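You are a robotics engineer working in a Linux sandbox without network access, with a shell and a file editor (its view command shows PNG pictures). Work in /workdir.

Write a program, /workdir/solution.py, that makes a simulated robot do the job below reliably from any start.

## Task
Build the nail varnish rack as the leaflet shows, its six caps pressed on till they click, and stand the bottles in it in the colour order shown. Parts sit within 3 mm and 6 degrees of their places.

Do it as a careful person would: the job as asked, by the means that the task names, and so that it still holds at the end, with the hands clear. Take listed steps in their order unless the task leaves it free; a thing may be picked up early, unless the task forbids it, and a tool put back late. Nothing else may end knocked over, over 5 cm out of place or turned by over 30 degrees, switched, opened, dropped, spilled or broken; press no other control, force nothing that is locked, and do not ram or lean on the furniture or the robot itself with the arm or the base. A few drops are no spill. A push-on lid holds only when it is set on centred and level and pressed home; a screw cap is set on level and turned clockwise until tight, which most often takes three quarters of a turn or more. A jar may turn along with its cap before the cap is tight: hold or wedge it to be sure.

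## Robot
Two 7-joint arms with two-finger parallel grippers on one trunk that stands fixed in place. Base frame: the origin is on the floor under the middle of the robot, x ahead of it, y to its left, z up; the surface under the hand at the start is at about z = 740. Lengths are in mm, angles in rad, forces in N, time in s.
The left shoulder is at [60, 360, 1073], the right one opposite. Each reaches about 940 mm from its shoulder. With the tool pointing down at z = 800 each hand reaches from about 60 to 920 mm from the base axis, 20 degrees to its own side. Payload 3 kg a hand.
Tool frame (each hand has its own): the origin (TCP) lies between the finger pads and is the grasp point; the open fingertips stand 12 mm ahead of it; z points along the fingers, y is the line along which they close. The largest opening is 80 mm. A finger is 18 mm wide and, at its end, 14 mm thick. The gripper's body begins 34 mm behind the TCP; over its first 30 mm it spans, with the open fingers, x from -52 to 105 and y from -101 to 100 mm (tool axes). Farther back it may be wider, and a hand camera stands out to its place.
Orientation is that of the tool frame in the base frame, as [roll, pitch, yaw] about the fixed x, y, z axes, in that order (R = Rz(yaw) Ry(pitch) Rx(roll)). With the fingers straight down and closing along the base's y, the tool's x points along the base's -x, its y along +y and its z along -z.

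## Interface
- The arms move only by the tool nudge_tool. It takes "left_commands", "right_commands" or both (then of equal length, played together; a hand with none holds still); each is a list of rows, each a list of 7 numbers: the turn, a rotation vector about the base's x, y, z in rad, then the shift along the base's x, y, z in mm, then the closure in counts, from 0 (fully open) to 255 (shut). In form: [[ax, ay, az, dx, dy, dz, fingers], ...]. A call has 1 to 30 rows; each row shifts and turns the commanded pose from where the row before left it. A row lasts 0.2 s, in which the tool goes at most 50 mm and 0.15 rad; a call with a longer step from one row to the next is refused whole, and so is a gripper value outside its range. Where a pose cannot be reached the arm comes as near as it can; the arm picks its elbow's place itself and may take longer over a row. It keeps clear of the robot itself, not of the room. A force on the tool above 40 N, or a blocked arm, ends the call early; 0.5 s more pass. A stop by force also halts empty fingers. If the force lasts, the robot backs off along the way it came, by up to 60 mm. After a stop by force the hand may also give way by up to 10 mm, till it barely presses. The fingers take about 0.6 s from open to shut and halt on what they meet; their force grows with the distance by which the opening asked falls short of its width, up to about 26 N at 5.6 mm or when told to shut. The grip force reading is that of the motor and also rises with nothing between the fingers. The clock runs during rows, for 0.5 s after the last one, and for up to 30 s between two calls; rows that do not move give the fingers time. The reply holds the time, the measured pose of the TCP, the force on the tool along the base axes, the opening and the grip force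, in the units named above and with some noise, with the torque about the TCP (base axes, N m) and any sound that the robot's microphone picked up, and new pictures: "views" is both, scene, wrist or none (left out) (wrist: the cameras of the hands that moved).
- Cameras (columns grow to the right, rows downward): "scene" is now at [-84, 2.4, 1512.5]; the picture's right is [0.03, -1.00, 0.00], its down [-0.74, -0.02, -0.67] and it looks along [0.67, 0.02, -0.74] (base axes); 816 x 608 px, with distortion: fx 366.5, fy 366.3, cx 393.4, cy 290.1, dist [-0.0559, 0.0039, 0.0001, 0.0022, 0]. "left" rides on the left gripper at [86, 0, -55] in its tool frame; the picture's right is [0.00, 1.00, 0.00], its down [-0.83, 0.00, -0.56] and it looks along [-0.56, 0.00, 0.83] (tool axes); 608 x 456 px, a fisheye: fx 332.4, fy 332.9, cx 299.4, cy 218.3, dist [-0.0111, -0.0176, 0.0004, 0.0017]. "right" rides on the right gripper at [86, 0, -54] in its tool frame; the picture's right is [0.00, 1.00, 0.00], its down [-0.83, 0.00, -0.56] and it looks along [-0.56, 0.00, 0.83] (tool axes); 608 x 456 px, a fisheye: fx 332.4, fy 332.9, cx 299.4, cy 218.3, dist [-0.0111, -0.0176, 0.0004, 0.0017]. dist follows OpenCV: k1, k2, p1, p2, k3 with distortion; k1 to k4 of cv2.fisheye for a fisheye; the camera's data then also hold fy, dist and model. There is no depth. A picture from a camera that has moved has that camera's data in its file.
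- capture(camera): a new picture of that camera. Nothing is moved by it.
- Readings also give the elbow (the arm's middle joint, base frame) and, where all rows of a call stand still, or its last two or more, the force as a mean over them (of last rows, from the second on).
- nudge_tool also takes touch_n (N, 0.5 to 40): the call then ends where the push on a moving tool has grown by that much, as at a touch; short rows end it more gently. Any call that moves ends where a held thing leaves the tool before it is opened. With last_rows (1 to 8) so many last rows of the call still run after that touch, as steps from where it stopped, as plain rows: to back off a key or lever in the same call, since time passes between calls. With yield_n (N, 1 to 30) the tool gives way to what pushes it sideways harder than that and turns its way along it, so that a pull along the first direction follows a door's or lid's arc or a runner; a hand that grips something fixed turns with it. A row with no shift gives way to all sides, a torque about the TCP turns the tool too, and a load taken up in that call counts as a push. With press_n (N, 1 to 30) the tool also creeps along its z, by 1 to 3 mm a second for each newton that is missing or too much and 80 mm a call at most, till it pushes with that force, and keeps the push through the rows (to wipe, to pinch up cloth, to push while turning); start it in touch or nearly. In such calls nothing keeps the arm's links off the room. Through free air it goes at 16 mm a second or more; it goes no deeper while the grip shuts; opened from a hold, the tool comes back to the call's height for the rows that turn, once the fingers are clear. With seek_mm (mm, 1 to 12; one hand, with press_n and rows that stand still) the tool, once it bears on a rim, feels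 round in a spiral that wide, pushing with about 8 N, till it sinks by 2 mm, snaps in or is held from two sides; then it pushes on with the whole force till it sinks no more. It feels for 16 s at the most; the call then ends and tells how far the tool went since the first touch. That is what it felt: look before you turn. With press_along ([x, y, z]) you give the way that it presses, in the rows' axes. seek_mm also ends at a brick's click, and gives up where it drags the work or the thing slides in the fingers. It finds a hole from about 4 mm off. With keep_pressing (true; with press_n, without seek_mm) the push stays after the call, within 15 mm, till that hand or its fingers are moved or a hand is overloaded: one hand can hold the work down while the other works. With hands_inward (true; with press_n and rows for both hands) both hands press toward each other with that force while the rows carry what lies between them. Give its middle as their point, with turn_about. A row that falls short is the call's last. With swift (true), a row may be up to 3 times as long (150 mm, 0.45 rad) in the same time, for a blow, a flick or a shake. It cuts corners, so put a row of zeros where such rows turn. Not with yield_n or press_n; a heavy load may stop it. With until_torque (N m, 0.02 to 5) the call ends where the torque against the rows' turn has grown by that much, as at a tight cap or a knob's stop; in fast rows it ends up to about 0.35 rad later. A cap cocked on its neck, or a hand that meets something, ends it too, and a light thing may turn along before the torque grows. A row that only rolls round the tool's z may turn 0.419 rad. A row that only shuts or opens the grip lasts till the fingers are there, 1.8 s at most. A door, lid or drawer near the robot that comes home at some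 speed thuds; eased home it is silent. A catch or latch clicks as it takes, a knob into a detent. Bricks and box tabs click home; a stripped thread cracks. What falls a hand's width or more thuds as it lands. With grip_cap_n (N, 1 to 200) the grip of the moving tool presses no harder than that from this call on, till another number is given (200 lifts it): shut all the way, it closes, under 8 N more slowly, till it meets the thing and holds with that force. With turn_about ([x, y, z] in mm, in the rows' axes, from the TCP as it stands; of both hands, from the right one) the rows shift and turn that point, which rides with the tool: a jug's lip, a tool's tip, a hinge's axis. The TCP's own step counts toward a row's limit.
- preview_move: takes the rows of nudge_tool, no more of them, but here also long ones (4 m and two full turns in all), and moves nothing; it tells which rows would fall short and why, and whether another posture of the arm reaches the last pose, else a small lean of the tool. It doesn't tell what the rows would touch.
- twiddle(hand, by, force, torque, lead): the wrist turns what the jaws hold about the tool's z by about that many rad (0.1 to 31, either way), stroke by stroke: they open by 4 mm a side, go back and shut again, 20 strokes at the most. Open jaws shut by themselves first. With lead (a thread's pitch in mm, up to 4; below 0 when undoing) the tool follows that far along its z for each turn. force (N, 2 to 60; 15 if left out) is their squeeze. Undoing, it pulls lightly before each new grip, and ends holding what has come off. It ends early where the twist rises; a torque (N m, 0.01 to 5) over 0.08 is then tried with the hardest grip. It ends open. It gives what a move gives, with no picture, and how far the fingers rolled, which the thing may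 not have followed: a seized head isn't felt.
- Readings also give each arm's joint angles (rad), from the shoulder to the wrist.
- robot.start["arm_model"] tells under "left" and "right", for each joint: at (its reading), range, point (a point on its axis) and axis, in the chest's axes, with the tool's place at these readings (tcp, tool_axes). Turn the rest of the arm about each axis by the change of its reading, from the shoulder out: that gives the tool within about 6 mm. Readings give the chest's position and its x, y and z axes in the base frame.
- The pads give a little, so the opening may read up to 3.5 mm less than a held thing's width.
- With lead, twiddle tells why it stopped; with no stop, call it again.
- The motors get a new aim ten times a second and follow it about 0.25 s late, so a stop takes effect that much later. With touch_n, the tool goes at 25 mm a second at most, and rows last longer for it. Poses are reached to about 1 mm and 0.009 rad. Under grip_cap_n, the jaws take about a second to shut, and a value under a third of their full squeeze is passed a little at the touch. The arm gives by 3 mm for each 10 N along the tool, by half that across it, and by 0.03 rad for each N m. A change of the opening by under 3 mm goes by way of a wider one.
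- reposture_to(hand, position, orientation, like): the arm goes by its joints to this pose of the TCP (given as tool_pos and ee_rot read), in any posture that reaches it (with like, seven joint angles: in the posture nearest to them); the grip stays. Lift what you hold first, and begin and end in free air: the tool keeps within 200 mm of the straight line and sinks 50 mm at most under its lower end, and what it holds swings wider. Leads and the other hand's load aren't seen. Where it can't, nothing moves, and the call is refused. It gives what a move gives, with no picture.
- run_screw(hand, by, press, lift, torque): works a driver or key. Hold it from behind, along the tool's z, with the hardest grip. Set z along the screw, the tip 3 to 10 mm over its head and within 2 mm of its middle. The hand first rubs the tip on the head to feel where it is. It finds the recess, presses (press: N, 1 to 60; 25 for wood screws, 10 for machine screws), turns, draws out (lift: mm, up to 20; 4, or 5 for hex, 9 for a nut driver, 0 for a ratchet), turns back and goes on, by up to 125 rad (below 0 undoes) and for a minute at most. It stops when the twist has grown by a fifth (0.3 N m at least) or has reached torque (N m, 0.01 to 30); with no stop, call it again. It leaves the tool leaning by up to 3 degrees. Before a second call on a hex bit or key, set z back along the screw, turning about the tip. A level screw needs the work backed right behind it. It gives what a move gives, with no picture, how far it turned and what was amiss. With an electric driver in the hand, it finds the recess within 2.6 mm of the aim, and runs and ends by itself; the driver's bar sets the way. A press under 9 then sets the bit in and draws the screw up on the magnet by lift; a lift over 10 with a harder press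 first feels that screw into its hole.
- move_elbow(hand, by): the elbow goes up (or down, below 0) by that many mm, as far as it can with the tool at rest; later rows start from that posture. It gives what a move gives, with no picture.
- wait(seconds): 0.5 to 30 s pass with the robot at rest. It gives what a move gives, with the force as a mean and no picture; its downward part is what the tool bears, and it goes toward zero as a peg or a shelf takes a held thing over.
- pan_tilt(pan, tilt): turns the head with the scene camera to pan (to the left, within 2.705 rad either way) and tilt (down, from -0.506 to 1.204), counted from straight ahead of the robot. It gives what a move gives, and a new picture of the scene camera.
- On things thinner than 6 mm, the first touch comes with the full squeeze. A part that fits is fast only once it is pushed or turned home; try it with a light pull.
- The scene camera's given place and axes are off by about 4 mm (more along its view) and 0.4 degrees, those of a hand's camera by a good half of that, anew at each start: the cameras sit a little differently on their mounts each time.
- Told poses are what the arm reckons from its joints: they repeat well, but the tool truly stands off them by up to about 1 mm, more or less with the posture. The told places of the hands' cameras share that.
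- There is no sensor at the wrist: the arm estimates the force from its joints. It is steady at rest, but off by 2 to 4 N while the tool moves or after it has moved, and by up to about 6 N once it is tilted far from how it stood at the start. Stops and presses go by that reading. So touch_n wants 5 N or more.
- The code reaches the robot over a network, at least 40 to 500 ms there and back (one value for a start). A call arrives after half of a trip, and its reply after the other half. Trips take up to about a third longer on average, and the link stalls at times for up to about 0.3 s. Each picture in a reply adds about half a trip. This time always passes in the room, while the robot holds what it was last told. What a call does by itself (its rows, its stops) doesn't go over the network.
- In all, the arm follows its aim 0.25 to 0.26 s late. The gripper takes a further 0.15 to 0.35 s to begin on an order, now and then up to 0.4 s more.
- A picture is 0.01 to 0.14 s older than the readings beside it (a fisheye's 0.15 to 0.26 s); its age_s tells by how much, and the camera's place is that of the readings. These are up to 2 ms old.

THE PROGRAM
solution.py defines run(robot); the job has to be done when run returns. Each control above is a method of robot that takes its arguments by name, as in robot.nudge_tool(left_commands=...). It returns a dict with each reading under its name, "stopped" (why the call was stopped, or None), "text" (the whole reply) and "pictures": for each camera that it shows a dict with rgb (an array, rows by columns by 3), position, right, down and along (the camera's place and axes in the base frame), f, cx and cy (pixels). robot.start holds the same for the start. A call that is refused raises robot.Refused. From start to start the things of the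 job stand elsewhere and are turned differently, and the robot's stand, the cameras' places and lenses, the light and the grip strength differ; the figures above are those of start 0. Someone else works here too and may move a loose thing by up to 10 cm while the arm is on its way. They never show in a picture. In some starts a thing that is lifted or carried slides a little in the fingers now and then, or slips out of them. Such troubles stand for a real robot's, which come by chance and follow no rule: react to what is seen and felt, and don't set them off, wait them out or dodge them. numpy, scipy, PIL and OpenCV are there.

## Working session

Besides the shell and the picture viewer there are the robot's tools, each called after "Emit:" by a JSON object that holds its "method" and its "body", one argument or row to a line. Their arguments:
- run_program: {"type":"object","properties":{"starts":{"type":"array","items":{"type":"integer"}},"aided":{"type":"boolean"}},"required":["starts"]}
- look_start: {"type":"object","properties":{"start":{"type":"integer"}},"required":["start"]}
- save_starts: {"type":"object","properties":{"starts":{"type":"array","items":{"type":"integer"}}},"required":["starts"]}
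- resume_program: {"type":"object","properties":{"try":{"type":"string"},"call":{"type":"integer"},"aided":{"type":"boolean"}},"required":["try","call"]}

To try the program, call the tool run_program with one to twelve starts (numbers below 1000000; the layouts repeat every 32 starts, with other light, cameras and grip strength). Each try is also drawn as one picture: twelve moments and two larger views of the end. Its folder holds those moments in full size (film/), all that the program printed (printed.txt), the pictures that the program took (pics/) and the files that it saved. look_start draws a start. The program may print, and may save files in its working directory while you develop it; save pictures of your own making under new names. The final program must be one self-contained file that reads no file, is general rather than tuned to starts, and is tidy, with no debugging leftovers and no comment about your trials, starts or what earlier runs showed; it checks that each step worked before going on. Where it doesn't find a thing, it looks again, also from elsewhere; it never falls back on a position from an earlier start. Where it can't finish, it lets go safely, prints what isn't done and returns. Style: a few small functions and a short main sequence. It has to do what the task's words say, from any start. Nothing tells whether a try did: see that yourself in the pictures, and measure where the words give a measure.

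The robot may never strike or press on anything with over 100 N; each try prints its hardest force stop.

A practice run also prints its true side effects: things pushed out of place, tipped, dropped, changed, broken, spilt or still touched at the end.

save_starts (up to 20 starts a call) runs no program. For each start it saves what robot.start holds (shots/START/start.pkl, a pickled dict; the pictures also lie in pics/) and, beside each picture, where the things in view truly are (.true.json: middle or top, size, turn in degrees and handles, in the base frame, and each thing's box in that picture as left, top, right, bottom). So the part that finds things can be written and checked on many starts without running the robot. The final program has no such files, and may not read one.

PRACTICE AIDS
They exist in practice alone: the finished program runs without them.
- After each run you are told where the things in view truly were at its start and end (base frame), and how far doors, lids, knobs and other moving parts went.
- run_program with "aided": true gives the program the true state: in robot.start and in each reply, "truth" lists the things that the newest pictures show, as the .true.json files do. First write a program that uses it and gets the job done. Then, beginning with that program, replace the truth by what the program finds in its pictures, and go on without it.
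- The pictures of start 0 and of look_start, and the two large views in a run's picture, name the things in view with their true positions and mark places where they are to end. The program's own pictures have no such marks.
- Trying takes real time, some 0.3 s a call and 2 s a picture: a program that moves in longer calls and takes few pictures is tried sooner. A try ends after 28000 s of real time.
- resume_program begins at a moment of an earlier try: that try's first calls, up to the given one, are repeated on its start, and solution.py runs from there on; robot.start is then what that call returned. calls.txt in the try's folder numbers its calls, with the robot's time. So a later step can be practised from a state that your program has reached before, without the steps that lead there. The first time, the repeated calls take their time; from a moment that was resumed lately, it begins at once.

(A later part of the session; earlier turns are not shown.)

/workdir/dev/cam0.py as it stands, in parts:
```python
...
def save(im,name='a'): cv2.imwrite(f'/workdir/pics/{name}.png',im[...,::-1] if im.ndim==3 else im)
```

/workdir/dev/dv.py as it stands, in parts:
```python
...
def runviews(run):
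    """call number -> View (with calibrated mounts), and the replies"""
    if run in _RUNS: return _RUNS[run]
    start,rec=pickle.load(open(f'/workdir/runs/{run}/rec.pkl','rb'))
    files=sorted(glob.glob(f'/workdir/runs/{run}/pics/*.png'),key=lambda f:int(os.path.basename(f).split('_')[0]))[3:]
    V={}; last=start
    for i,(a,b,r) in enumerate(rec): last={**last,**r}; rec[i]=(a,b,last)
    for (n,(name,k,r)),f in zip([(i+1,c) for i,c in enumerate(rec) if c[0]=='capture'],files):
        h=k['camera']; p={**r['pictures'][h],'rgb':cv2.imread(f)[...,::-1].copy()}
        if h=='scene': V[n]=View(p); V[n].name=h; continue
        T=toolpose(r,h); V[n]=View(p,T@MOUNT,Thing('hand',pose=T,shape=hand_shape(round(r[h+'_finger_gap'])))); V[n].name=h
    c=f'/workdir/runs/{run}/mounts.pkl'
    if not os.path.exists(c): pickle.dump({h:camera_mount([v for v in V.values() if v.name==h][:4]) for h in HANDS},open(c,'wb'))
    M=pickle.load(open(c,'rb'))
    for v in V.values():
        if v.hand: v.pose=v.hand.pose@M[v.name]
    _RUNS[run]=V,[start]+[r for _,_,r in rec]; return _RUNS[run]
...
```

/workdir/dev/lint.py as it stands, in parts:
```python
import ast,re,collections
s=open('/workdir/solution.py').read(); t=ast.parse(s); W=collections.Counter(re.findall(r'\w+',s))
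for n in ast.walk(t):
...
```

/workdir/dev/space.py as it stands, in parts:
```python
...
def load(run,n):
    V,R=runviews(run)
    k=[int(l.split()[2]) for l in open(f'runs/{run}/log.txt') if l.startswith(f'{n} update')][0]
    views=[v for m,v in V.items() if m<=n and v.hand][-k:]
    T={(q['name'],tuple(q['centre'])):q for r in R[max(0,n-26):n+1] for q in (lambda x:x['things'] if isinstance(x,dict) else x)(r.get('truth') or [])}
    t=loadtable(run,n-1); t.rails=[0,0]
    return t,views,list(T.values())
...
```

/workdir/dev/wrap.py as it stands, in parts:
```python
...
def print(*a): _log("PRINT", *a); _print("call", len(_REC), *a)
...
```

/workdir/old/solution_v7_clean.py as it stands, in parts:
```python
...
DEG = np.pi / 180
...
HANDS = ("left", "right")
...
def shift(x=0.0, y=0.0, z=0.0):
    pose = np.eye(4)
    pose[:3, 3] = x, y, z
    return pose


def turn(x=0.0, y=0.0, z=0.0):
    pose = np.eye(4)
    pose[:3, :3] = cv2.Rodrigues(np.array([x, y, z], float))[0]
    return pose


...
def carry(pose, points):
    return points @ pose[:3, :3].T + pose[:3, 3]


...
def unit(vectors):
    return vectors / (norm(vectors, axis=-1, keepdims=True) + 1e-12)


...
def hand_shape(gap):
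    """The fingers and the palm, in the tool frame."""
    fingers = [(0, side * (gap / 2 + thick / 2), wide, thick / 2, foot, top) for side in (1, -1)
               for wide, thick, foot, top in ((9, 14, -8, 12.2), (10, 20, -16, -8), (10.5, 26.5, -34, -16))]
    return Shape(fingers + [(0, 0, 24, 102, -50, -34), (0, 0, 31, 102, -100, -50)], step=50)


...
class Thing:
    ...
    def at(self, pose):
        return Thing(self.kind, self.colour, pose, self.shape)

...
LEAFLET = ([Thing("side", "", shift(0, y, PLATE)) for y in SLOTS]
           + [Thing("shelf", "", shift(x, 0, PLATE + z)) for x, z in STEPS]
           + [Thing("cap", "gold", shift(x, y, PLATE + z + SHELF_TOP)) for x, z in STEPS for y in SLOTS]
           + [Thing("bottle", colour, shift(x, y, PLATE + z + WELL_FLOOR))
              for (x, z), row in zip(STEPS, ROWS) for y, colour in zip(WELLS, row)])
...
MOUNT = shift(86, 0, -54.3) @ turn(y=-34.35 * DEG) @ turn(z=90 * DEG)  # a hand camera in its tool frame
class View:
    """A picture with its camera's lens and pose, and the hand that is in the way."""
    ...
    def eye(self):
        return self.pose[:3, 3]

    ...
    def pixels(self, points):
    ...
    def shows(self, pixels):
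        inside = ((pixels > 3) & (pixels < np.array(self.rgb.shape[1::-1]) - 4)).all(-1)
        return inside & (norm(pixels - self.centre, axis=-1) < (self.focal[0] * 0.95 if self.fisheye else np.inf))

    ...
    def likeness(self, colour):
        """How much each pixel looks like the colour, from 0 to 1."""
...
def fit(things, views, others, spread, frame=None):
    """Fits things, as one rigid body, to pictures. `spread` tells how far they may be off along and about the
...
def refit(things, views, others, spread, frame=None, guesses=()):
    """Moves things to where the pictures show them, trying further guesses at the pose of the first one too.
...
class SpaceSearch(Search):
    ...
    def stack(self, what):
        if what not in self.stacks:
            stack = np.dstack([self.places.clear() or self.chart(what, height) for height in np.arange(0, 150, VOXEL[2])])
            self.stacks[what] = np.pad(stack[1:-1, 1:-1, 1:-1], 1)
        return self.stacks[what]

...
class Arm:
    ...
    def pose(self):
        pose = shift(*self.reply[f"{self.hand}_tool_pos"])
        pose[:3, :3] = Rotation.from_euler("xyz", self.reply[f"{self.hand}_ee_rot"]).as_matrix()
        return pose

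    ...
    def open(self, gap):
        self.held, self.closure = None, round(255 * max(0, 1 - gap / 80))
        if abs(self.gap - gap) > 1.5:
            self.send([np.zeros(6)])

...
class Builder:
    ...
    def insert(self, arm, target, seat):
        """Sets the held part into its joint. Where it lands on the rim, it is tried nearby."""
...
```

```bash
cd /workdir && cat > dev/endcrops.py <<'E'
import sys, glob, json, numpy as np, cv2
sys.path.insert(0,'/workdir')
import importlib.util
spec=importlib.util.spec_from_file_location('S','/workdir/old/solution_v7_clean.py'); S=importlib.util.module_from_spec(spec); sys.modules['S']=S; spec.loader.exec_module(S)
from PIL import Image
prefix=sys.argv[1]
tiles=[]
for r in sorted(glob.glob(f'runs/{prefix}_start*')):
    fs=sorted(glob.glob(r+'/pics/*.png'),key=lambda f:int(f.split('/')[-1].split('_')[0]))[-8:]
    views=[]
    for f in fs:
        p=json.load(open(f[:-4]+'.json')); p['rgb']=np.array(Image.open(f).convert('RGB')); views.append(S.View(p))
    # the teal bottle: vote over a grid
    xs,ys=np.meshgrid(np.arange(400,950,4),np.arange(-450,450,4),indexing='ij')
    P=np.stack([xs,ys,np.full(xs.shape,835.)],-1); score=np.zeros(xs.shape)
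    for v in views:
        L=v.likeness('teal'); px=v.pixels(P); ok=v.shows(px); q=px.round().astype(int)
        score+=np.where(ok,cv2.blur(L,(5,5))[q[...,1].clip(0,455),q[...,0].clip(0,607)],0)
    c=P[np.unravel_index(score.argmax(),score.shape)]
    vs=[v for v in views if v.shows(v.pixels(c))]
    vs.sort(key=lambda v:-S.unit(v.eye-c)[2])
    row=[]
    for v in vs[:2]:
        z=S.unit(c-v.eye); x=S.unit(np.cross(v.pose[:3,1],z)); y=np.cross(z,x)
        a,b=np.meshgrid(np.linspace(-140,140,420),np.linspace(-140,140,420))
        px=v.pixels(c+a[...,None]*x+b[...,None]*y).astype(np.float32)
        im=cv2.remap(v.rgb,px[...,0],px[...,1],cv2.INTER_CUBIC)
        im=np.uint8(255*(im/255.)**0.65); cv2.putText(im,r[-3:],(4,20),0,0.7,(255,255,0),2); row.append(im)
    tiles.append(np.hstack(row))
for k in range(0,len(tiles),6):
    t=tiles[k:k+6]
    while len(t)%2: t.append(t[0]*0)
    Image.fromarray(np.vstack([np.hstack(t[i:i+2]) for i in range(0,len(t),2)])).save(f'/tmp/end_{prefix}_{k//6}.png')
E
python3 dev/endcrops.py 025 && ls /tmp/end_025*
```

```text
/tmp/end_025_0.png
/tmp/end_025_1.png
```

View /tmp/end_025_0.png

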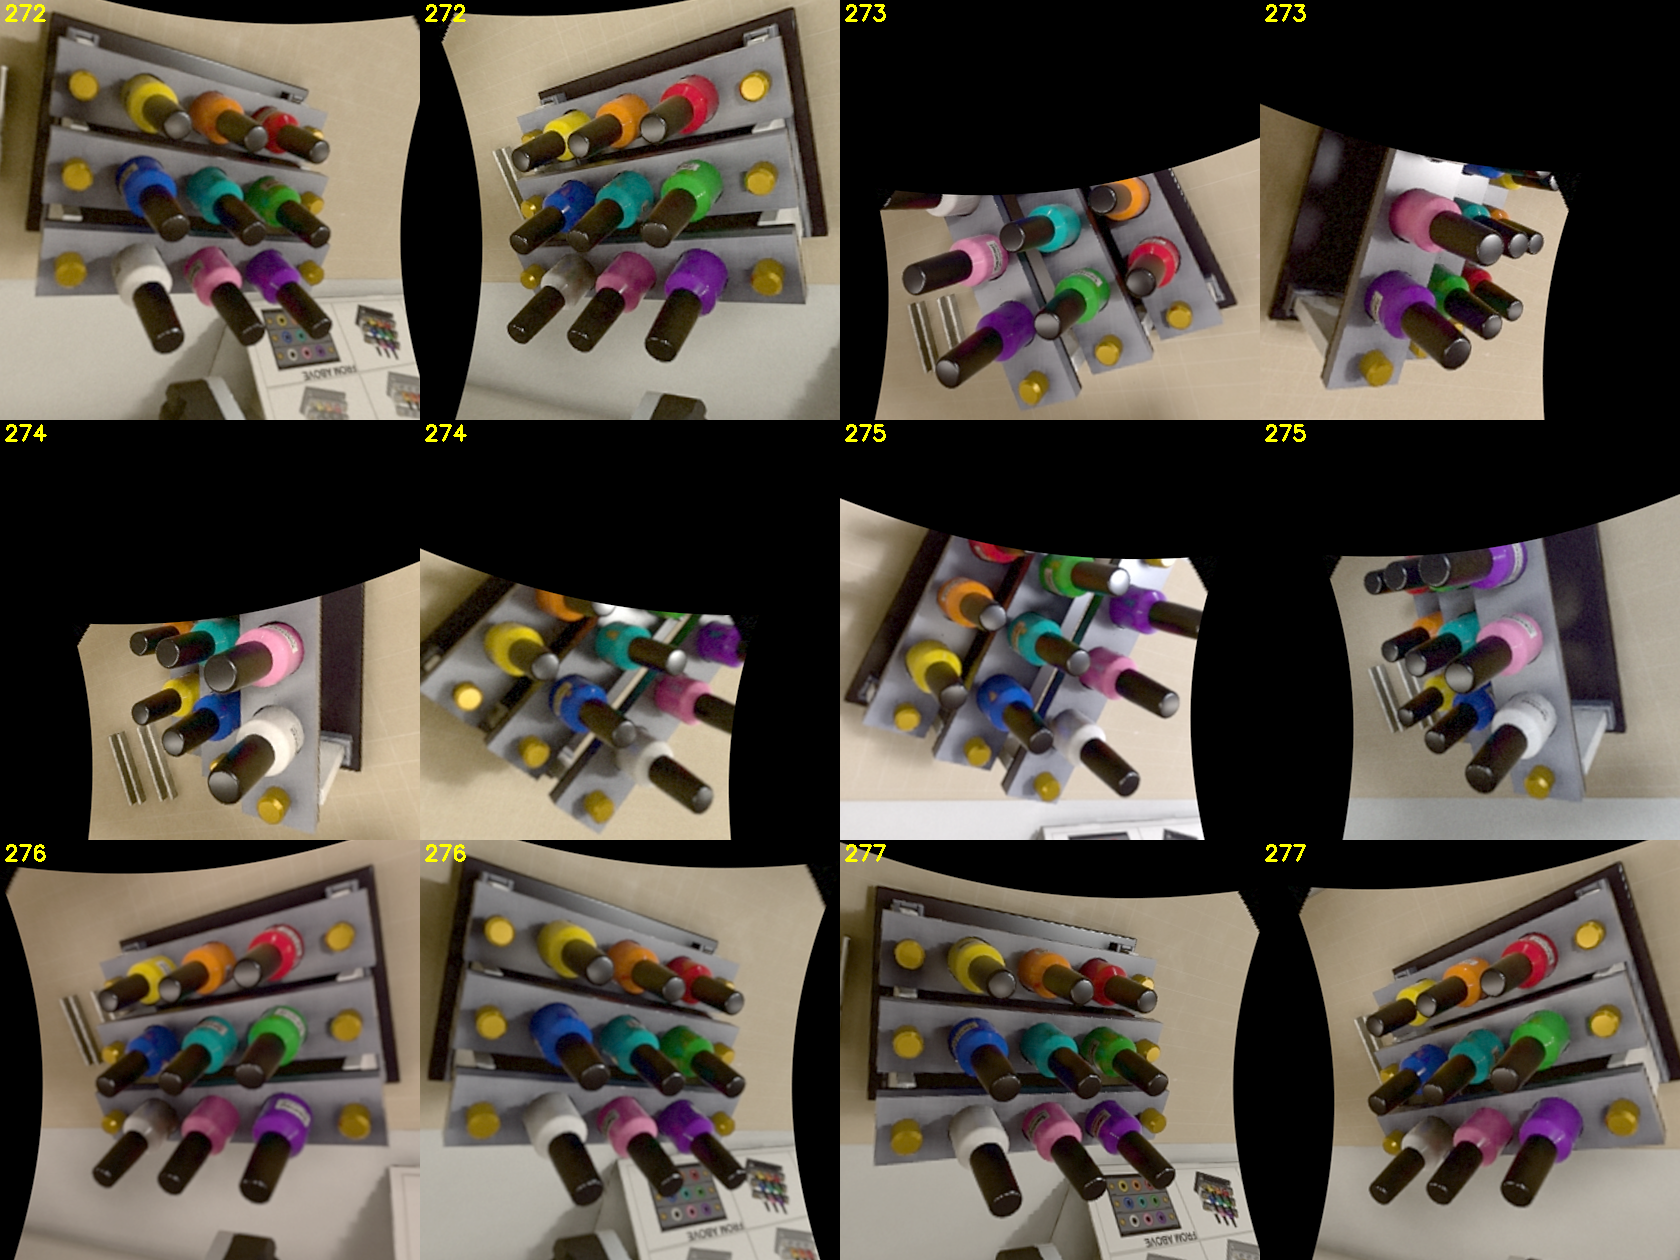

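View /tmp/end_025_1.png

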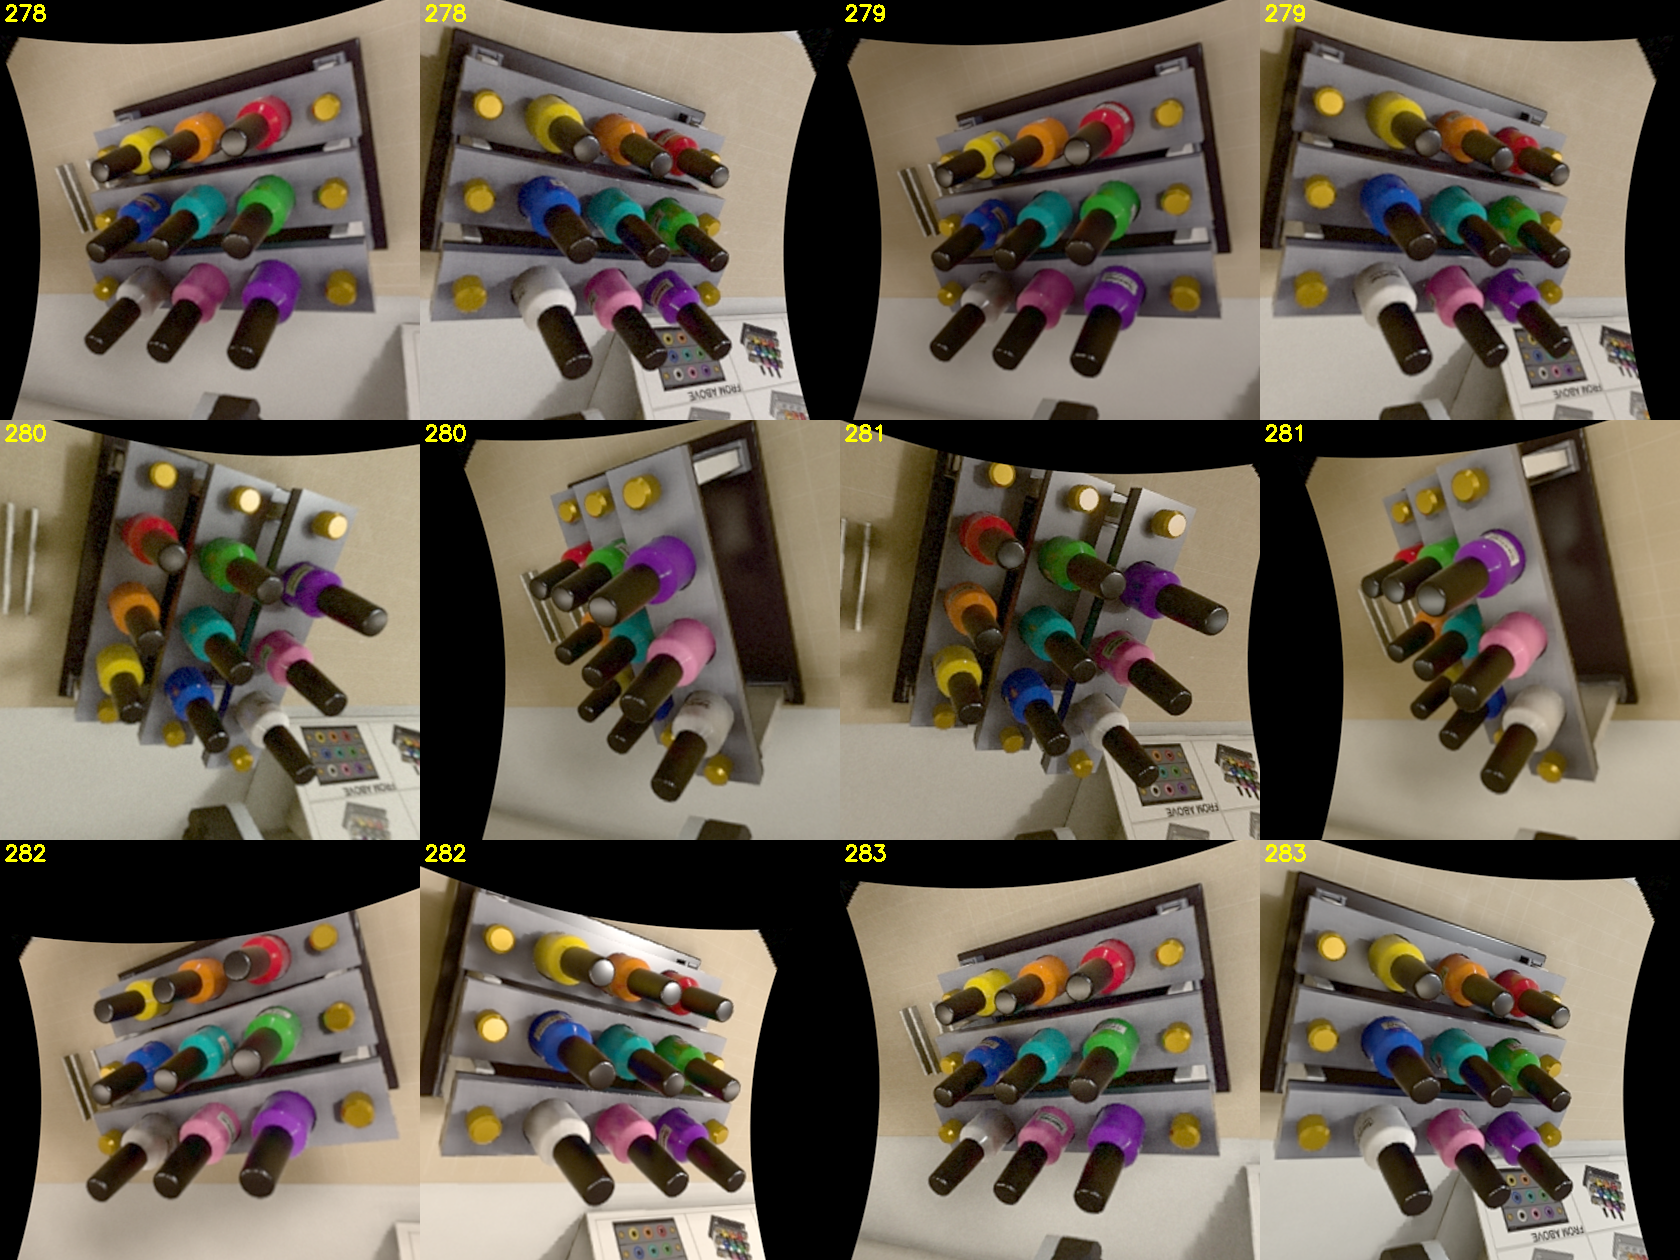

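```bash
cd /workdir && sed -e "s/vs\[:2\]/sorted(vs,key=lambda v:v.eye[0]+abs(v.eye[1]-c[1]))[:2]/" -e "s/_start\*')):/_start27[345]')):/" -e "s#/tmp/end_#/tmp/near_#" dev/endcrops.py > dev/endcrops2.py && python3 dev/endcrops2.py 025
```

```text
(no output)
```

View /tmp/near_025_0.png

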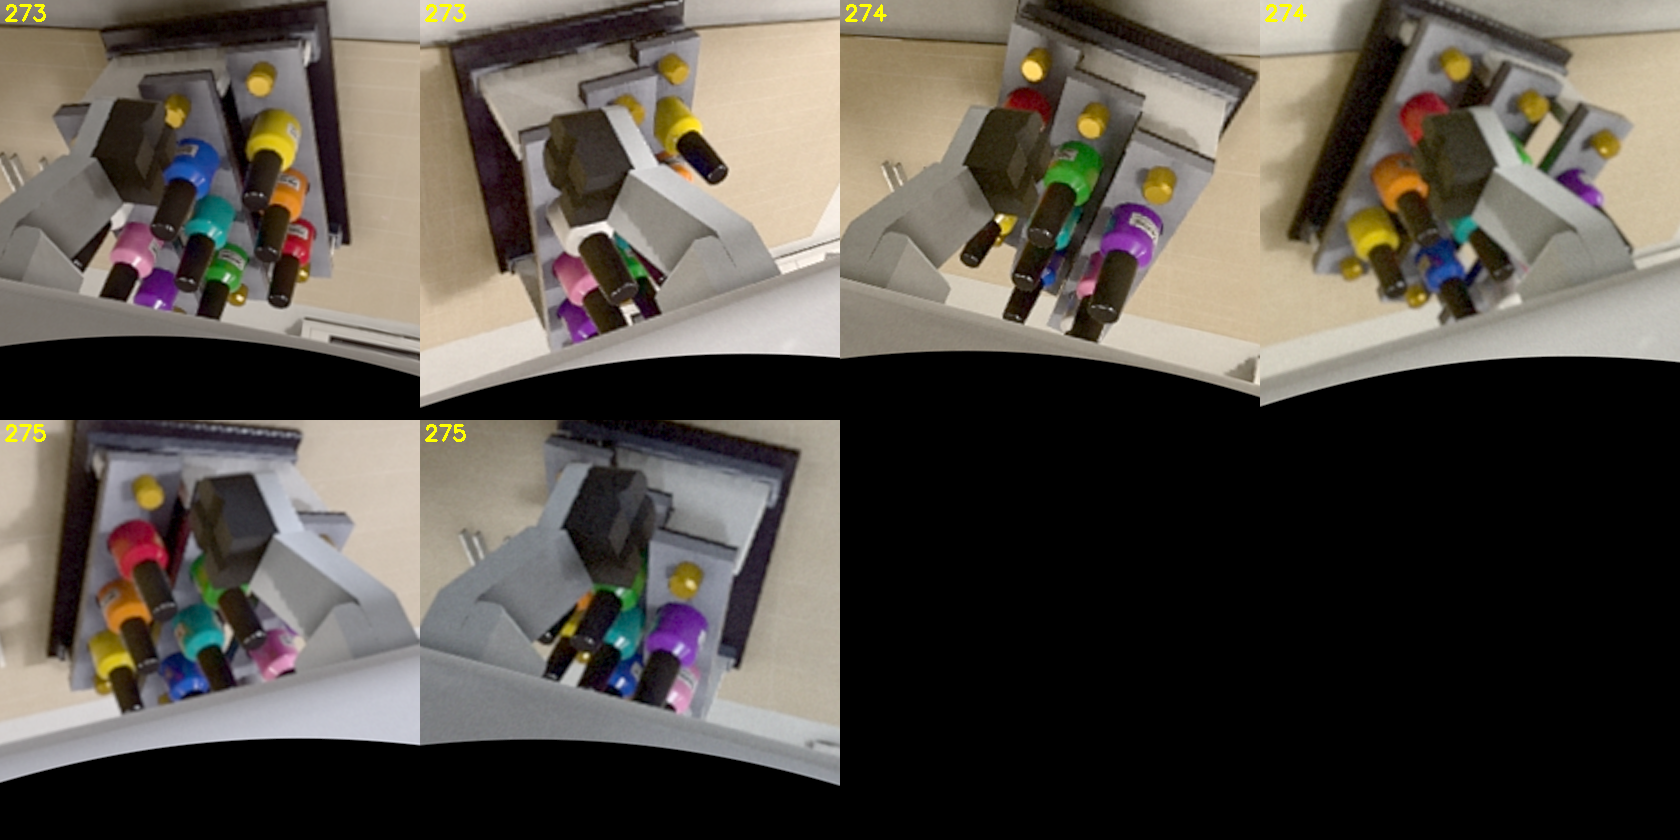

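```bash
cd /workdir && python3 - <<'E'
from PIL import Image
import glob, numpy as np
rows=[]
for s in (273,275):
    fs=sorted(glob.glob(f'runs/025_start{s}/pics/*.png'),key=lambda f:int(f.split('/')[-1].split('_')[0]))
    sel=[fs[-9],fs[-5],fs[-1]]; print(sel)
    rows.append(np.hstack([np.array(Image.open(f).convert('RGB')) for f in sel]))
Image.fromarray(np.uint8(255*(np.vstack(rows)/255.)**0.7)).save('/tmp/a.png')
E
```

```text
['runs/025_start273/pics/814_right.png', 'runs/025_start273/pics/830_left.png', 'runs/025_start273/pics/844_right.png']
['runs/025_start275/pics/820_right.png', 'runs/025_start275/pics/837_left.png', 'runs/025_start275/pics/852_right.png']
```

View /tmp/a.png

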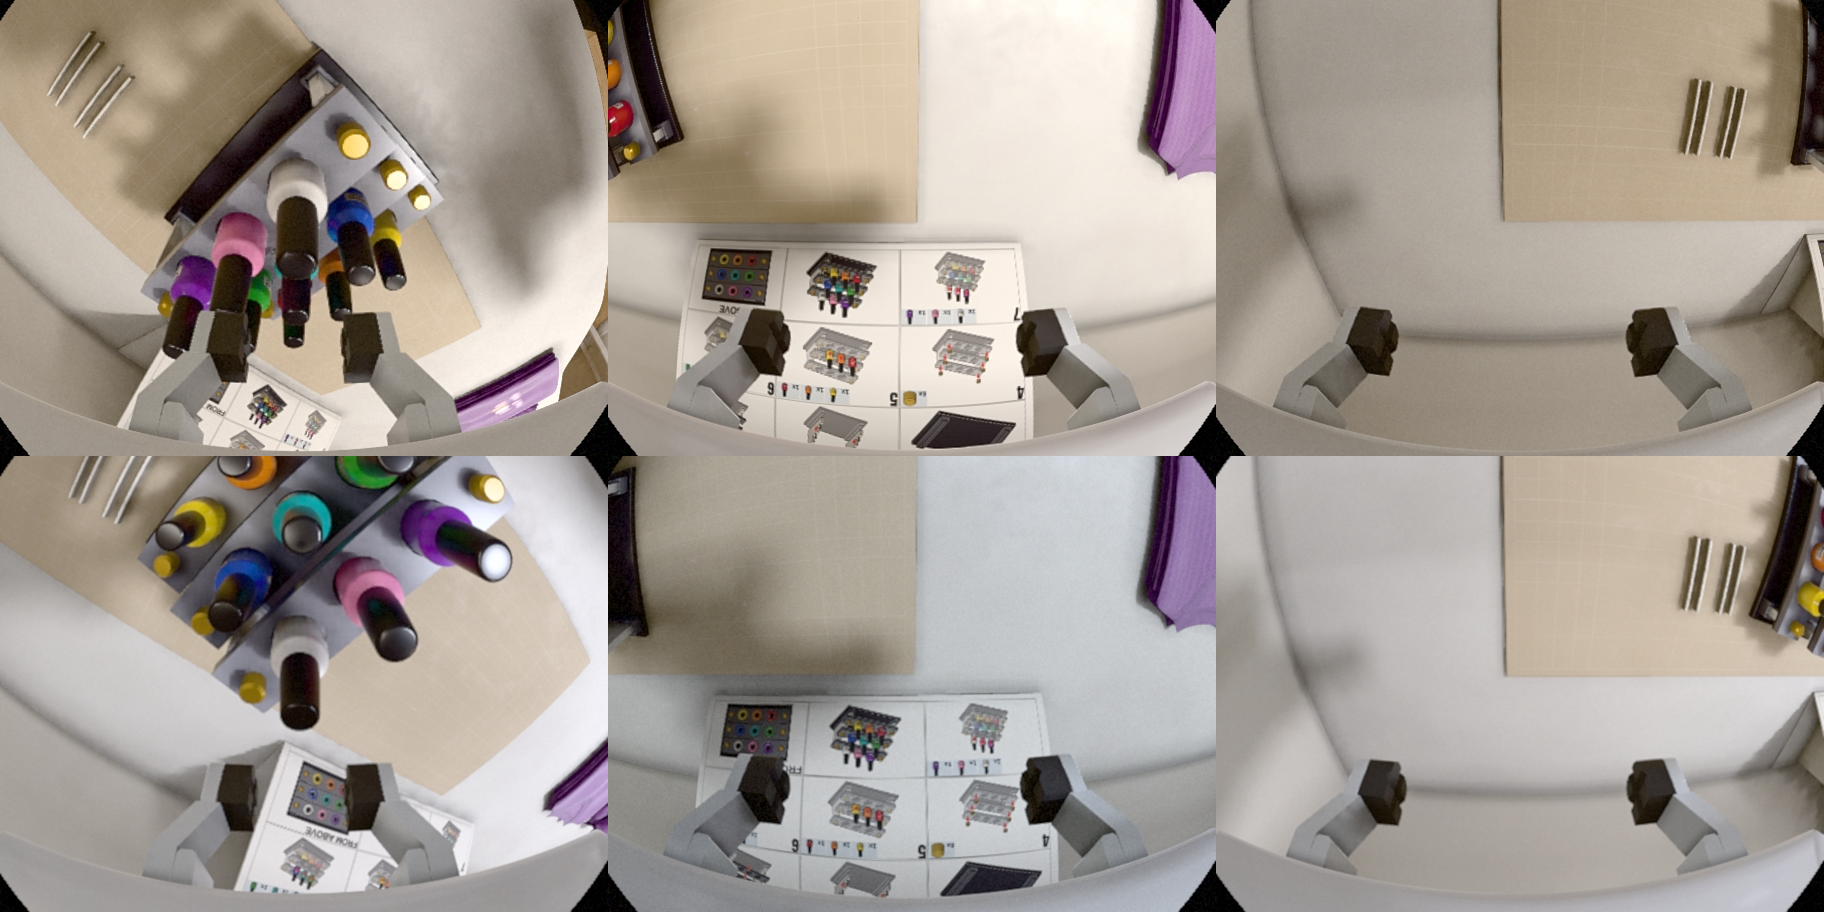

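```bash
cd /workdir && sed -n 80,225p src/s2_vision.py; sed -n 1,140p src/s3_find.py
```

```text
        grid = np.indices(self.rgb.shape[1::-1]).T
        mask = np.ascontiguousarray(self.shows(grid), np.uint8)
        for thing in [*things, *([self.hand] if self.hand else [])]:
            for hull in thing.shape.hulls:
                if thing.shape.boxes and len(hull) == 8:
                    faces = [np.linspace(hull[face], hull[np.roll(face, -1)], 8, axis=1).reshape(-1, 3) for face in BOX_FACES]
                else:
                    faces = [hull[cv2.convexHull(np.float32(self.pixels(carry(thing.pose, hull))), returnPoints=False)[:, 0]]]
                for face in faces:
                    cv2.fillPoly(mask, [np.int32(self.pixels(carry(thing.pose, face)).round())], 0)
        return np.float32(cv2.erode(mask, np.ones((5, 5))))


RING = np.array([turn(z=angle * DEG)[:3, 1] for angle in range(0, 360, 30)])
BOX_FACES = np.array([[0, 1, 3, 2], [4, 5, 7, 6], [0, 1, 5, 4], [2, 3, 7, 6], [0, 2, 6, 4], [1, 3, 7, 5]])
LIGHT = np.float32(np.linspace(0, 1, 256) ** 2.2)  # blurred edges keep their place only in linear light
CONTRASTS = np.float32([[0.33, 0.34, 0.33], [1.2, -1.2, 0], [0.7, 0.7, -1.4]])  # brightness and two of colour


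def ramp(values, nothing, full):
    return np.clip((values - nothing) / (full - nothing), 0, 1)


def sample(image, pixels):
    return cv2.remap(image, np.float32(pixels), None, cv2.INTER_LINEAR, borderMode=cv2.BORDER_REPLICATE)


# ---------------------------------------------------------------- fitting shapes to the edges in pictures

FINE = 0.5  # px between the samples across an edge


def edge_profiles(view, things, others, frame, spread):
    """For each edge point in sight: how it moves across its edge with the pose, and the contrast there."""
    points, tangents = view.outline(things, others)
    if len(points) < 4:
        return None
    pixels = view.pixels(points)
    along = unit(view.pixels(points + 0.1 * tangents) - pixels)
    across = along[:, ::-1] * (1, -1)
    axes = frame[:3, :3].T
    motions = [*axes, *(np.cross(axis, points - frame[:3, 3]) for axis in axes)]
    slopes = np.transpose([((view.pixels(points + 1e-3 * m) - pixels) * across).sum(1) * 1e3 for m in motions]) * spread
    line = pixels[:, None] + np.arange(-62, 63)[:, None] * FINE * across[:, None]
    image = cv2.LUT(view.rgb, LIGHT)
    light = np.mean([sample(image, line + d * along[:, None]) for d in (-1.5, 0, 1.5)], axis=0)
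    colours, level = light @ CONTRASTS.T, cv2.dilate(light.max(-1), np.ones((1, 17)))[:, 2:-2] + 0.005
    return slopes, 50 * norm(colours[:, 4:] + colours[:, 3:-1] - colours[:, 1:-3] - colours[:, :-4], axis=-1) / level ** 0.55


def likeliest_move(slopes, contrast, offset):
    """A random search for the move that lays the most points on edges."""
    strength = contrast / (contrast + 6)
    strength = np.float32(strength * contrast / (cv2.dilate(contrast, np.ones((1, 9))) + 1e-6))
    random, best = np.random.default_rng(0), np.zeros(6)
    rows, reach = np.arange(len(slopes))[::1 + len(slopes) // 500], np.median(norm(slopes, axis=1))
    for blur in (0.3, 0.2, 0.15, 0.1, 0.07, 0.05, 0.03, 0.02):
        soft = cv2.GaussianBlur(strength, (0, 1), max(1.0, blur * reach / FINE))
        sizes = np.where(random.random((800, 6)) < 0.2 + 2 * blur, 1.6, 3 * blur) * np.linspace(0, 1, 800)[:, None] ** 0.5
        moves = best + sizes * random.standard_normal(sizes.shape)
        columns = np.clip(np.rint(moves @ slopes[rows].T / FINE).astype(int) + soft.shape[1] // 2, 0, soft.shape[1] - 1)
        best = moves[np.argmax(soft[rows, columns].mean(1) * (1 - 0.008 * ((moves + offset) ** 2).sum(1)))]
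    return best


def nearest_edges(contrast, expected):
    """The place (px) and strength (0 to 1) of the best edge near each expected place."""
    before, here, after = contrast[:, :-2], contrast[:, 1:-1], contrast[:, 2:]
    between = 0.5 * (after - before) / np.maximum(2 * here - before - after, 1e-3)
    places = (np.arange(here.shape[1]) - here.shape[1] // 2 + np.clip(between, -0.5, 0.5)) * FINE
    strength = (here >= before) * (here > after) * here ** 2 / (here ** 2 + 16)
    best = np.arange(len(here)), np.argmax(strength * np.exp(-((places - expected[:, None]) / 2.5) ** 2), axis=1)
    return places[best], strength[best]


def fit(things, views, others, spread, frame=None):
    """Fits things, as one rigid body, to pictures. `spread` tells how far they may be off along and about the
    axes of `frame`. Gives the move that corrects their poses and the share of their edges that was found; edges
    that all run one way count for little."""
    frame = shift(*things[0].middle) if frame is None else frame
    spread = np.array(spread) * (1, 1, 1, DEG, DEG, DEG)
    offset, move, share = np.zeros(6), np.eye(4), 0.0
    for searching in (True, True, False):
        moved = [thing.at(move @ thing.pose) for thing in things]
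        profiles = [p for p in (edge_profiles(view, moved, others, frame, spread) for view in views) if p]
        if not profiles:
            return move, 0.0
        slopes, contrast = (np.vstack(part) for part in zip(*profiles))
        step = likeliest_move(slopes, contrast, offset) if searching else np.zeros(6)
        for _ in range(6):
            places, strength = nearest_edges(contrast, slopes @ step)
            weights = strength / (1 + ((places - slopes @ step) / 1.2) ** 2) ** 2
            step = np.linalg.solve((slopes.T * weights) @ slopes + np.eye(6), slopes.T @ (weights * places) - offset)
        facing = (unit(slopes[:, :2] / spread[:2]) @ RING[:6, :2].T) ** 2
        offset, share = offset + step, min(weights.sum() / (len(weights) + 4), *1.25 * weights @ facing / (facing.sum(0) + 2))
        move = frame @ shift(*(offset * spread)[:3]) @ turn(*(offset * spread)[3:]) @ inv(frame)
    return move, share


def likelier(view, thing):
    """What speaks for or against a pose besides the share of edges: a shelf's bare underside fits its top as well,
    and a cap's hole shows dark where it faces the camera."""
    if thing.kind != "cap" or thing.pose[:3, 2] @ unit(view.eye - thing.middle) > -0.35:
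        return -0.12 * (thing.kind == "shelf" and thing.pose[2, 2] < -0.5)
    inner, outer = np.median(sample(view.rgb[..., 1], view.pixels(carry(thing.pose, np.array([1.5 * RING, 5.8 * RING])))), axis=1)
    return 0.08 if inner < 0.7 * outer else -0.08


def refit(things, views, others, spread, frame=None, guesses=()):
    """Moves things to where the pictures show them, trying further guesses at the pose of the first one too.
    Gives the share of their edges that was found."""
    others, fitted = [other for other in others if other not in things], []
    for pose in (things[0].pose, *guesses):
        jump = pose @ inv(things[0].pose)
        move, share = fit([thing.at(jump @ thing.pose) for thing in things], views, others, spread, frame)
        merit = share + 0.015 * (not fitted) + sum(likelier(view, things[0].at(move @ pose)) for view in views[:1])
        fitted.append((merit, share, move @ jump))
    _, share, move = max(fitted, key=lambda result: result[0])
    for thing in things:
        thing.pose = move @ thing.pose
    return share


PAD_CORNERS = ((8.7, 1.5, 9.2), (8.7, 9.4, 9.4), (10.5, 8.4, -6.4), (8.7, 7.55, -6.7), (-6.5, 7.15, -7.0), (-8, 0.8, -6.1))


def pad_edges(gap):
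    """The outline of the two black finger pads, as a thing in the tool frame."""
    shape = Shape([(0, 0, 0.1, 0.1, 0, 0.1)], step=0.7)
    shape.edges = np.zeros((0, 6))
    for side in (1, -1):
        corners = (np.array(PAD_CORNERS) + (0, gap / 2, 0)) * (1, side, 1)
        for a, b in zip(corners, corners[1:]):
            points = shape.spaced(a, b, norm(b - a))[1:-1]
            shape.edges = np.r_[shape.edges, np.c_[points, np.tile(unit(b - a), (len(points), 1))]]
    return Thing("pads", pose=np.eye(4), shape=shape)


def camera_mount(views):
    """Where a hand's camera truly sits, from how it sees the pads of the open fingers."""
    fitted = []
    for y, z in itertools.product((-2.5, 0, 2.5), (-4, 0, 4)):
        guess = MOUNT @ shift(0, y, z)
        move, share = fit([pad_edges(80)], [view.moved(guess) for view in views], [], (2, 2, 2, 0.01, 0.01, 0.05), guess)
        fitted.append((share, inv(move) @ guess))
    return max(fitted, key=lambda pair: pair[0])[1]
# ---------------------------------------------------------------- finding things

CELL, VOXEL = 3.0, np.array([3.0, 3.0, 5.0])  # of the maps of the table, and of stacks of them
ABOVE = View({"rgb": np.zeros((99, 99, 3)), "f": 100, "cx": 50, "cy": 50}, shift(z=1e4) @ turn(x=np.pi))
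FLOORS = ("mat", "base", "side", "shelf")  # what other things can rest on
FOUND, LIKELY, SURE = 0.42, 0.5, 0.62  # the shares of a thing's edges that show it to be there, with less and less doubt
LEANING = (4, 4, 6, 7, 7, 5)  # how far the pose of a thing may be off that leans on something


def resting(kind, *rotation):
    """The pose of a turned thing that rests with its middle over the origin."""
    shape, pose = SHAPES[kind], turn(*rotation)
    return shift(*-carry(pose, shape.middle)[:2], -carry(pose, shape.corners)[:, 2].min()) @ pose


RESTS = {kind: [resting(kind)] for kind in SHAPES}
RESTS["bottle"] += [resting("bottle", 0, np.pi / 2)]
RESTS["cap"] += [resting("cap", 0, np.pi / 2), resting("cap", 0, np.pi)]
RESTS["side"] += [resting("side", np.pi / 2), resting("side", -np.pi / 2)]
RESTS["shelf"] += [resting("shelf", 0, angle * DEG) for angle in (180, 90)]
TUMBLES = {  # moves after which a thing looks much the same
    "cap": [shift(z=7) @ turn(*turn(z=way * DEG)[:3, 0] * tilt * DEG) @ shift(z=-7)
            for tilt, way in [*itertools.product((45, 90, 135), range(0, 360, 45)), (180, 0)]],
    "shelf": [RESTS["shelf"][1]]}


def tumbles(thing):
    return [thing.pose @ tumble for tumble in TUMBLES.get(thing.kind, ())]


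def ground(floors, points):
    """The height under points of the table, or of the flat things that lie on it there."""
    z = np.full(points.shape[:-1], TABLE_Z)
    for floor in floors:
        local = carry(turn(z=-heading(floor.pose)), points - floor.pose[:3, 3])
        for low, high in floor.shape.boxes:
            z = np.maximum(z, (floor.pose[2, 3] + high[2]) * ((local > low) & (local < high))[..., :2].all(-1))
    return z


def slack(mat, thing):
    """How far a thing's pose may be off; across the mat's edge it may lean too."""
    leaning = np.ptp(ground([mat], thing.points + 3 * unit(thing.points - thing.middle))) > 0
    return (3, 3, 3, 3, 3, 4) if leaning else (3, 3, 0.3, 0.1, 0.1, 4)


def levelled(thing):
    """The thing's pose; a round thing's is spun so that its y is level."""
    pose = thing.pose
    spin = np.arctan2(-pose[2, 1], -pose[2, 0]) if abs(pose[2, 2]) < 0.99 else -heading(pose)
    return pose @ turn(z=spin) if thing.colour else pose


def settled(mat, thing):
    """The pose of a thing once it has fallen onto the face that lies under its middle."""
    pose = levelled(thing)
    rest = max(RESTS[thing.kind], key=lambda rest: rest[2, :3] @ pose[2, :3] / thing.at(rest).middle[2])
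    up = pose[:3, :3] @ rest[2, :3]
    level = turn(*unit(np.cross(up, UP)) * np.arccos(min(up[2], 1))) @ pose @ inv(rest)
    return shift(*thing.middle[:2], ground([mat], thing.middle)) @ turn(z=heading(level)) @ rest @ inv(pose) @ thing.pose


def best_views(views, things, others):
    """The nearest of the pictures that show a good part of the things."""
    others, shape = [other for other in others if other not in things], things[0].shape
    views = sorted(views, key=lambda view: norm(view.eye - things[0].middle))
    return list(itertools.islice((view for view in views if len(view.outline(things, others)[0]) * shape.step > 3.5 * shape.radius), 4))


def has_its_colour(thing):
    """Tells whether the pictures show a cap or bottle in its colour, or a side white."""
    colour, size = "white" if thing.kind == "side" else thing.colour, thing.shape.high
    body = carry(thing.pose, size * (0.7 * RING + (0.4 if thing.colour else 0.12) * UP))[None]
    return not colour or np.mean([sample(view.likeness(colour), view.pixels(body)) for view in thing.views]) > 0.25


def refit_resting(things, views, others, mat, spread, guesses=()):
    """Like refit, but what would float, or sink into the table or the mat, is drawn along the line of sight till it rests."""
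    first, share = things[0], refit(things, views, others, spread, guesses=guesses)
    ray, thinnest = views[0].eye - first.middle, (first.shape.middle - first.shape.low).min()
    floors = [other for other in others if other.kind in FLOORS and other not in things]
    points, middle = first.points, first.middle
    sunk = max(ground([mat], points).min() - points[:, 2].min(), ground([mat], middle) + thinnest - middle[2], 0)
    lift = sunk or -max((points[:, 2] - ground(floors, points)).min(), 0)
    if abs(lift) < 1.5:
        return share
    poses = [thing.pose for thing in things]
    for thing in things:
        thing.pose = shift(*ray / ray[2] * (lift - 0.5 * np.sign(lift))) @ thing.pose
    rested = refit(things, views, others, (2, 2, 0.02, 0.05, 0.05, 2))
    if not -15 < lift < 0 or rested > share - 0.1:
        return rested
    for thing, pose in zip(things, poses):  # it is held up by something unknown
        thing.pose = pose
    return share


def locate(things, views, others, mat):
    """Fits things to the best of the pictures. Gives the share of their edges that was found, less if they lean."""
    first = things[0]
    first.views = best_views(views, things, others)
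    if not first.views or not has_its_colour(first):
        return 0.0
    share = refit_resting(things, first.views, others, mat, slack(mat, first), () if first.colour else tumbles(first))
    if 0.2 < share < (FOUND + 0.1 if first.colour else SURE) and len(things) == 1:
        unleaned, leaning = first.pose, refit_resting(things, first.views, others, mat, LEANING, tumbles(first)) - 0.05
        share, first.pose = max((share, unleaned), (leaning, first.pose), key=lambda pair: pair[0])
    return share


def directions(tangents):
    """Tangents as complex numbers that are the same for both ways along an edge."""
    return (tangents[..., 0] + 1j * tangents[..., 1]) ** 2


def patches(thing):
    """The colours of a resting cap or bottle, with points in and around them and their values. White doesn't stand out from the table."""
    around = RING if abs(thing.pose[2, 2]) > 0.9 else RING[::6]
    spots = [(thing.colour, 12, 15), (thing.colour, 24, 15), ("black", 48, 8), ("black", 66, 8)]
    spots = spots[::-1 if thing.colour == "white" else 1] if thing.kind == "bottle" else [(thing.colour, 7, 8)]
    return [(what, carry(thing.pose, z * UP) + np.vstack([0.4 * radius * around, (radius + 12) * around]),
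             np.repeat((0.3, 0) if what == "white" else (1, -1), len(around)) / len(around) / len(spots)) for what, z, radius in spots]


class Search:
    """Looks for things that rest on the table or the mat, in those parts of pictures that nothing known explains."""

    CAP_SHARE = 0.35  # a cap is so small that its colour tells more than its edges

    def __init__(self, views, known, mat, low, high):
        self.views, self.known, self.mat = views, list(known), mat
        self.masks = [self.unexplained(view) for view in views]
        self.grid = np.dstack(np.meshgrid(*(np.arange(a, b, CELL) for a, b in zip(low, high)), 0.0, indexing="ij"))
        self.grid[..., 2] = ground([mat] if mat else [], self.grid)
        self.places, self.colours = {}, {}

    def unexplained(self, view):
        return view.free_of([thing for thing in self.known if thing is not self.mat])

    def claim(self, things):
```

```bash
cd /workdir && cat > dev/measure.py <<'E'
import sys, glob, json, numpy as np, cv2, importlib.util
from multiprocessing import Pool
spec=importlib.util.spec_from_file_location('S','/workdir/old/solution_v7_clean.py'); S=importlib.util.module_from_spec(spec); sys.modules['S']=S; spec.loader.exec_module(S)
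from S import *
from PIL import Image
cv2.setNumThreads(1)
def load(r):
    fs=sorted(glob.glob(r+'/pics/*.png'),key=lambda f:int(f.split('/')[-1].split('_')[0]))[-8:]
    out=[]
    for hand in HANDS:
        views=[]
        for f in fs:
            if hand in f:
                p=json.load(open(f[:-4]+'.json')); p['rgb']=np.array(Image.open(f).convert('RGB')); v=View(p)
                u,_,w=np.linalg.svd(v.pose[:3,:3]); v.pose[:3,:3]=u@w
                v.hand=Thing('hand',pose=v.pose@inv(MOUNT),shape=hand_shape(80)); views.append(v)
        out+=views
    return out
def one(r):
    views=load(r)
    xs,ys=np.meshgrid(np.arange(400,950,3),np.arange(-450,450,3),indexing='ij')
    def spot(col,z):
        P=np.stack([xs,ys,np.full(xs.shape,z)],-1); score=np.zeros(xs.shape)
        for v in views:
            L=v.likeness(col); px=v.pixels(P); ok=v.shows(px); q=px.round().astype(int)
            score+=np.where(ok,cv2.blur(L,(9,9))[q[...,1].clip(0,455),q[...,0].clip(0,607)],0)
        score=cv2.GaussianBlur(score,(0,0),3)
        return P[np.unravel_index(score.argmax(),score.shape)]
    o,p=spot('orange',802.),spot('pink',858.); c=(o+p)/2
    pose=shift(c[0],c[1],746)@turn(z=np.arctan2(*(p-o)[1::-1]))
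    rack=[Thing('base',pose=pose)]+[t.at(pose@t.pose) for t in LEAFLET]
    vs=[v for v in views if v.shows(v.pixels(c)) and abs(v.eye[1]-c[1])<260]
    refit(rack,vs,[],(6,6,3,.1,.1,6),guesses=[pose@turn(z=a*DEG) for a in(-8,8)])
    sh=refit(rack,vs,[],(2,2,2,.3,.3,2))
    # put each camera right against the whole rack, then fit each part alone in all views
    for v in vs:
        m,s=fit(rack,[v],[],(2,2,2,.3,.3,.3)); v.pose=inv(m)@v.pose; v.hand.pose=inv(m)@v.hand.pose
    shares=[refit([t],vs,rack,(1.5,1.5,1.5 if t.kind=='cap' else .3,.05,.05,1)) for t in rack]
    d=np.array([carry(inv(rack[0].pose),t.middle)-l.middle for t,l in zip(rack[1:],LEAFLET)])
    n=norm(d,axis=1); k=n.argmax()
    mean=lambda kind:np.round(d[[l.kind==kind for l in LEAFLET]].mean(0)[:2],1)
    return f"{r[-3:]} views {len(vs)} share {sh:.2f} worst {LEAFLET[k]} {n[k]:.1f} {d[k].round(1)} | side {mean('side')} shelf {mean('shelf')} bottle {mean('bottle')} | cap z {d[5:11,2].round(1)}"
if __name__=='__main__':
    with Pool(2) as P:
        for l in P.imap(one,sorted(glob.glob(f'runs/{sys.argv[1]}*'))): print(l,flush=True)
E
OMP_NUM_THREADS=1 OPENBLAS_NUM_THREADS=1 python3 dev/measure.py 025
```

```text
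272 views 4 share 0.42 worst yellow bottle 2.6 [ 2.6  0.1 -0.2] | side [ 1.2 -0. ] shelf [ 1.2 -0.1] bottle [1.2 0.1] | cap z [0.1 0.3 0.1 0.4 0.1 0.4]
273 views 4 share 0.48 worst gold cap 3.0 [-2.  -0.6 -2.2] | side [ 0.1 -0.5] shelf [0.4 0.4] bottle [0.  0.1] | cap z [ 0.2 -0.3  0.2  0.1  0.2 -2.2]
274 views 4 share 0.45 worst teal bottle 1.5 [-1.4  0.5 -0.1] | side [ 0.1 -0.1] shelf [-0.4  0.2] bottle [-0.5 -0.1] | cap z [ 0.   0.6 -0.2  0.1 -0.4  0.4]
275 views 4 share 0.40 worst gold cap 2.6 [ 0.7 -1.5 -2. ] | side [-0.1 -0. ] shelf [-0.4 -0.4] bottle [ 0.1 -0.1] | cap z [-2.   0.1 -0.1  1.4  0.4  0.3]
276 views 4 share 0.44 worst side 2.0 [ 1.9 -0.4  0. ] | side [ 1.5 -0.1] shelf [ 0.4 -0. ] bottle [0.5 0.1] | cap z [-0.  -0.2  0.3  0.3  0.5  0.5]
277 views 4 share 0.44 worst red bottle 2.6 [ 2.4 -0.8 -0.3] | side [1. 0.] shelf [ 1.7 -0.5] bottle [ 1.4 -0.1] | cap z [-0.3 -0.4 -0.3 -0.1 -0.6 -0.3]
278 views 4 share 0.43 worst side 1.7 [ 1.5 -0.7 -0.1] | side [ 1.1 -0.5] shelf [ 0.8 -0.3] bottle [ 0.3 -0.3] | cap z [-0.2 -0.4  0.1  0.   0.3  0.4]
279 views 4 share 0.47 worst side 3.1 [ 3.  -0.7 -0.1] | side [ 1.9 -0.4] shelf [1.1 0.4] bottle [1.1 0. ] | cap z [-0.1  0.   0.5  0.1  0.3  0.5]
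280 views 4 share 0.47 worst side 1.6 [-0.   1.6 -0. ] | side [0.2 0.7] shelf [ 0.7 -0.7] bottle [ 0.4 -0.5] | cap z [-0.4  0.  -0.1  0.2  0.   0.3]
281 views 4 share 0.47 worst yellow bottle 1.7 [ 1.   1.3 -0.1] | side [0.1 0.6] shelf [0.5 0.3] bottle [0.3 0.6] | cap z [-0.4 -0.4  0.2 -0.   0.3  0.3]
282 views 4 share 0.49 worst gold cap 0.9 [-0.5  0.1  0.8] | side [ 0.2 -0. ] shelf [0.4 0.2] bottle [0.4 0.1] | cap z [0.3 0.3 0.7 0.1 0.8 0.8]
283 views 4 share 0.46 worst white bottle 1.6 [-1.  -1.2 -0.3] | side [ 1.1 -0.2] shelf [ 0.1 -0. ] bottle [-0.  -0.1] | cap z [ 0.  -0.3  0.1 -0.   0.2  0.3]
```

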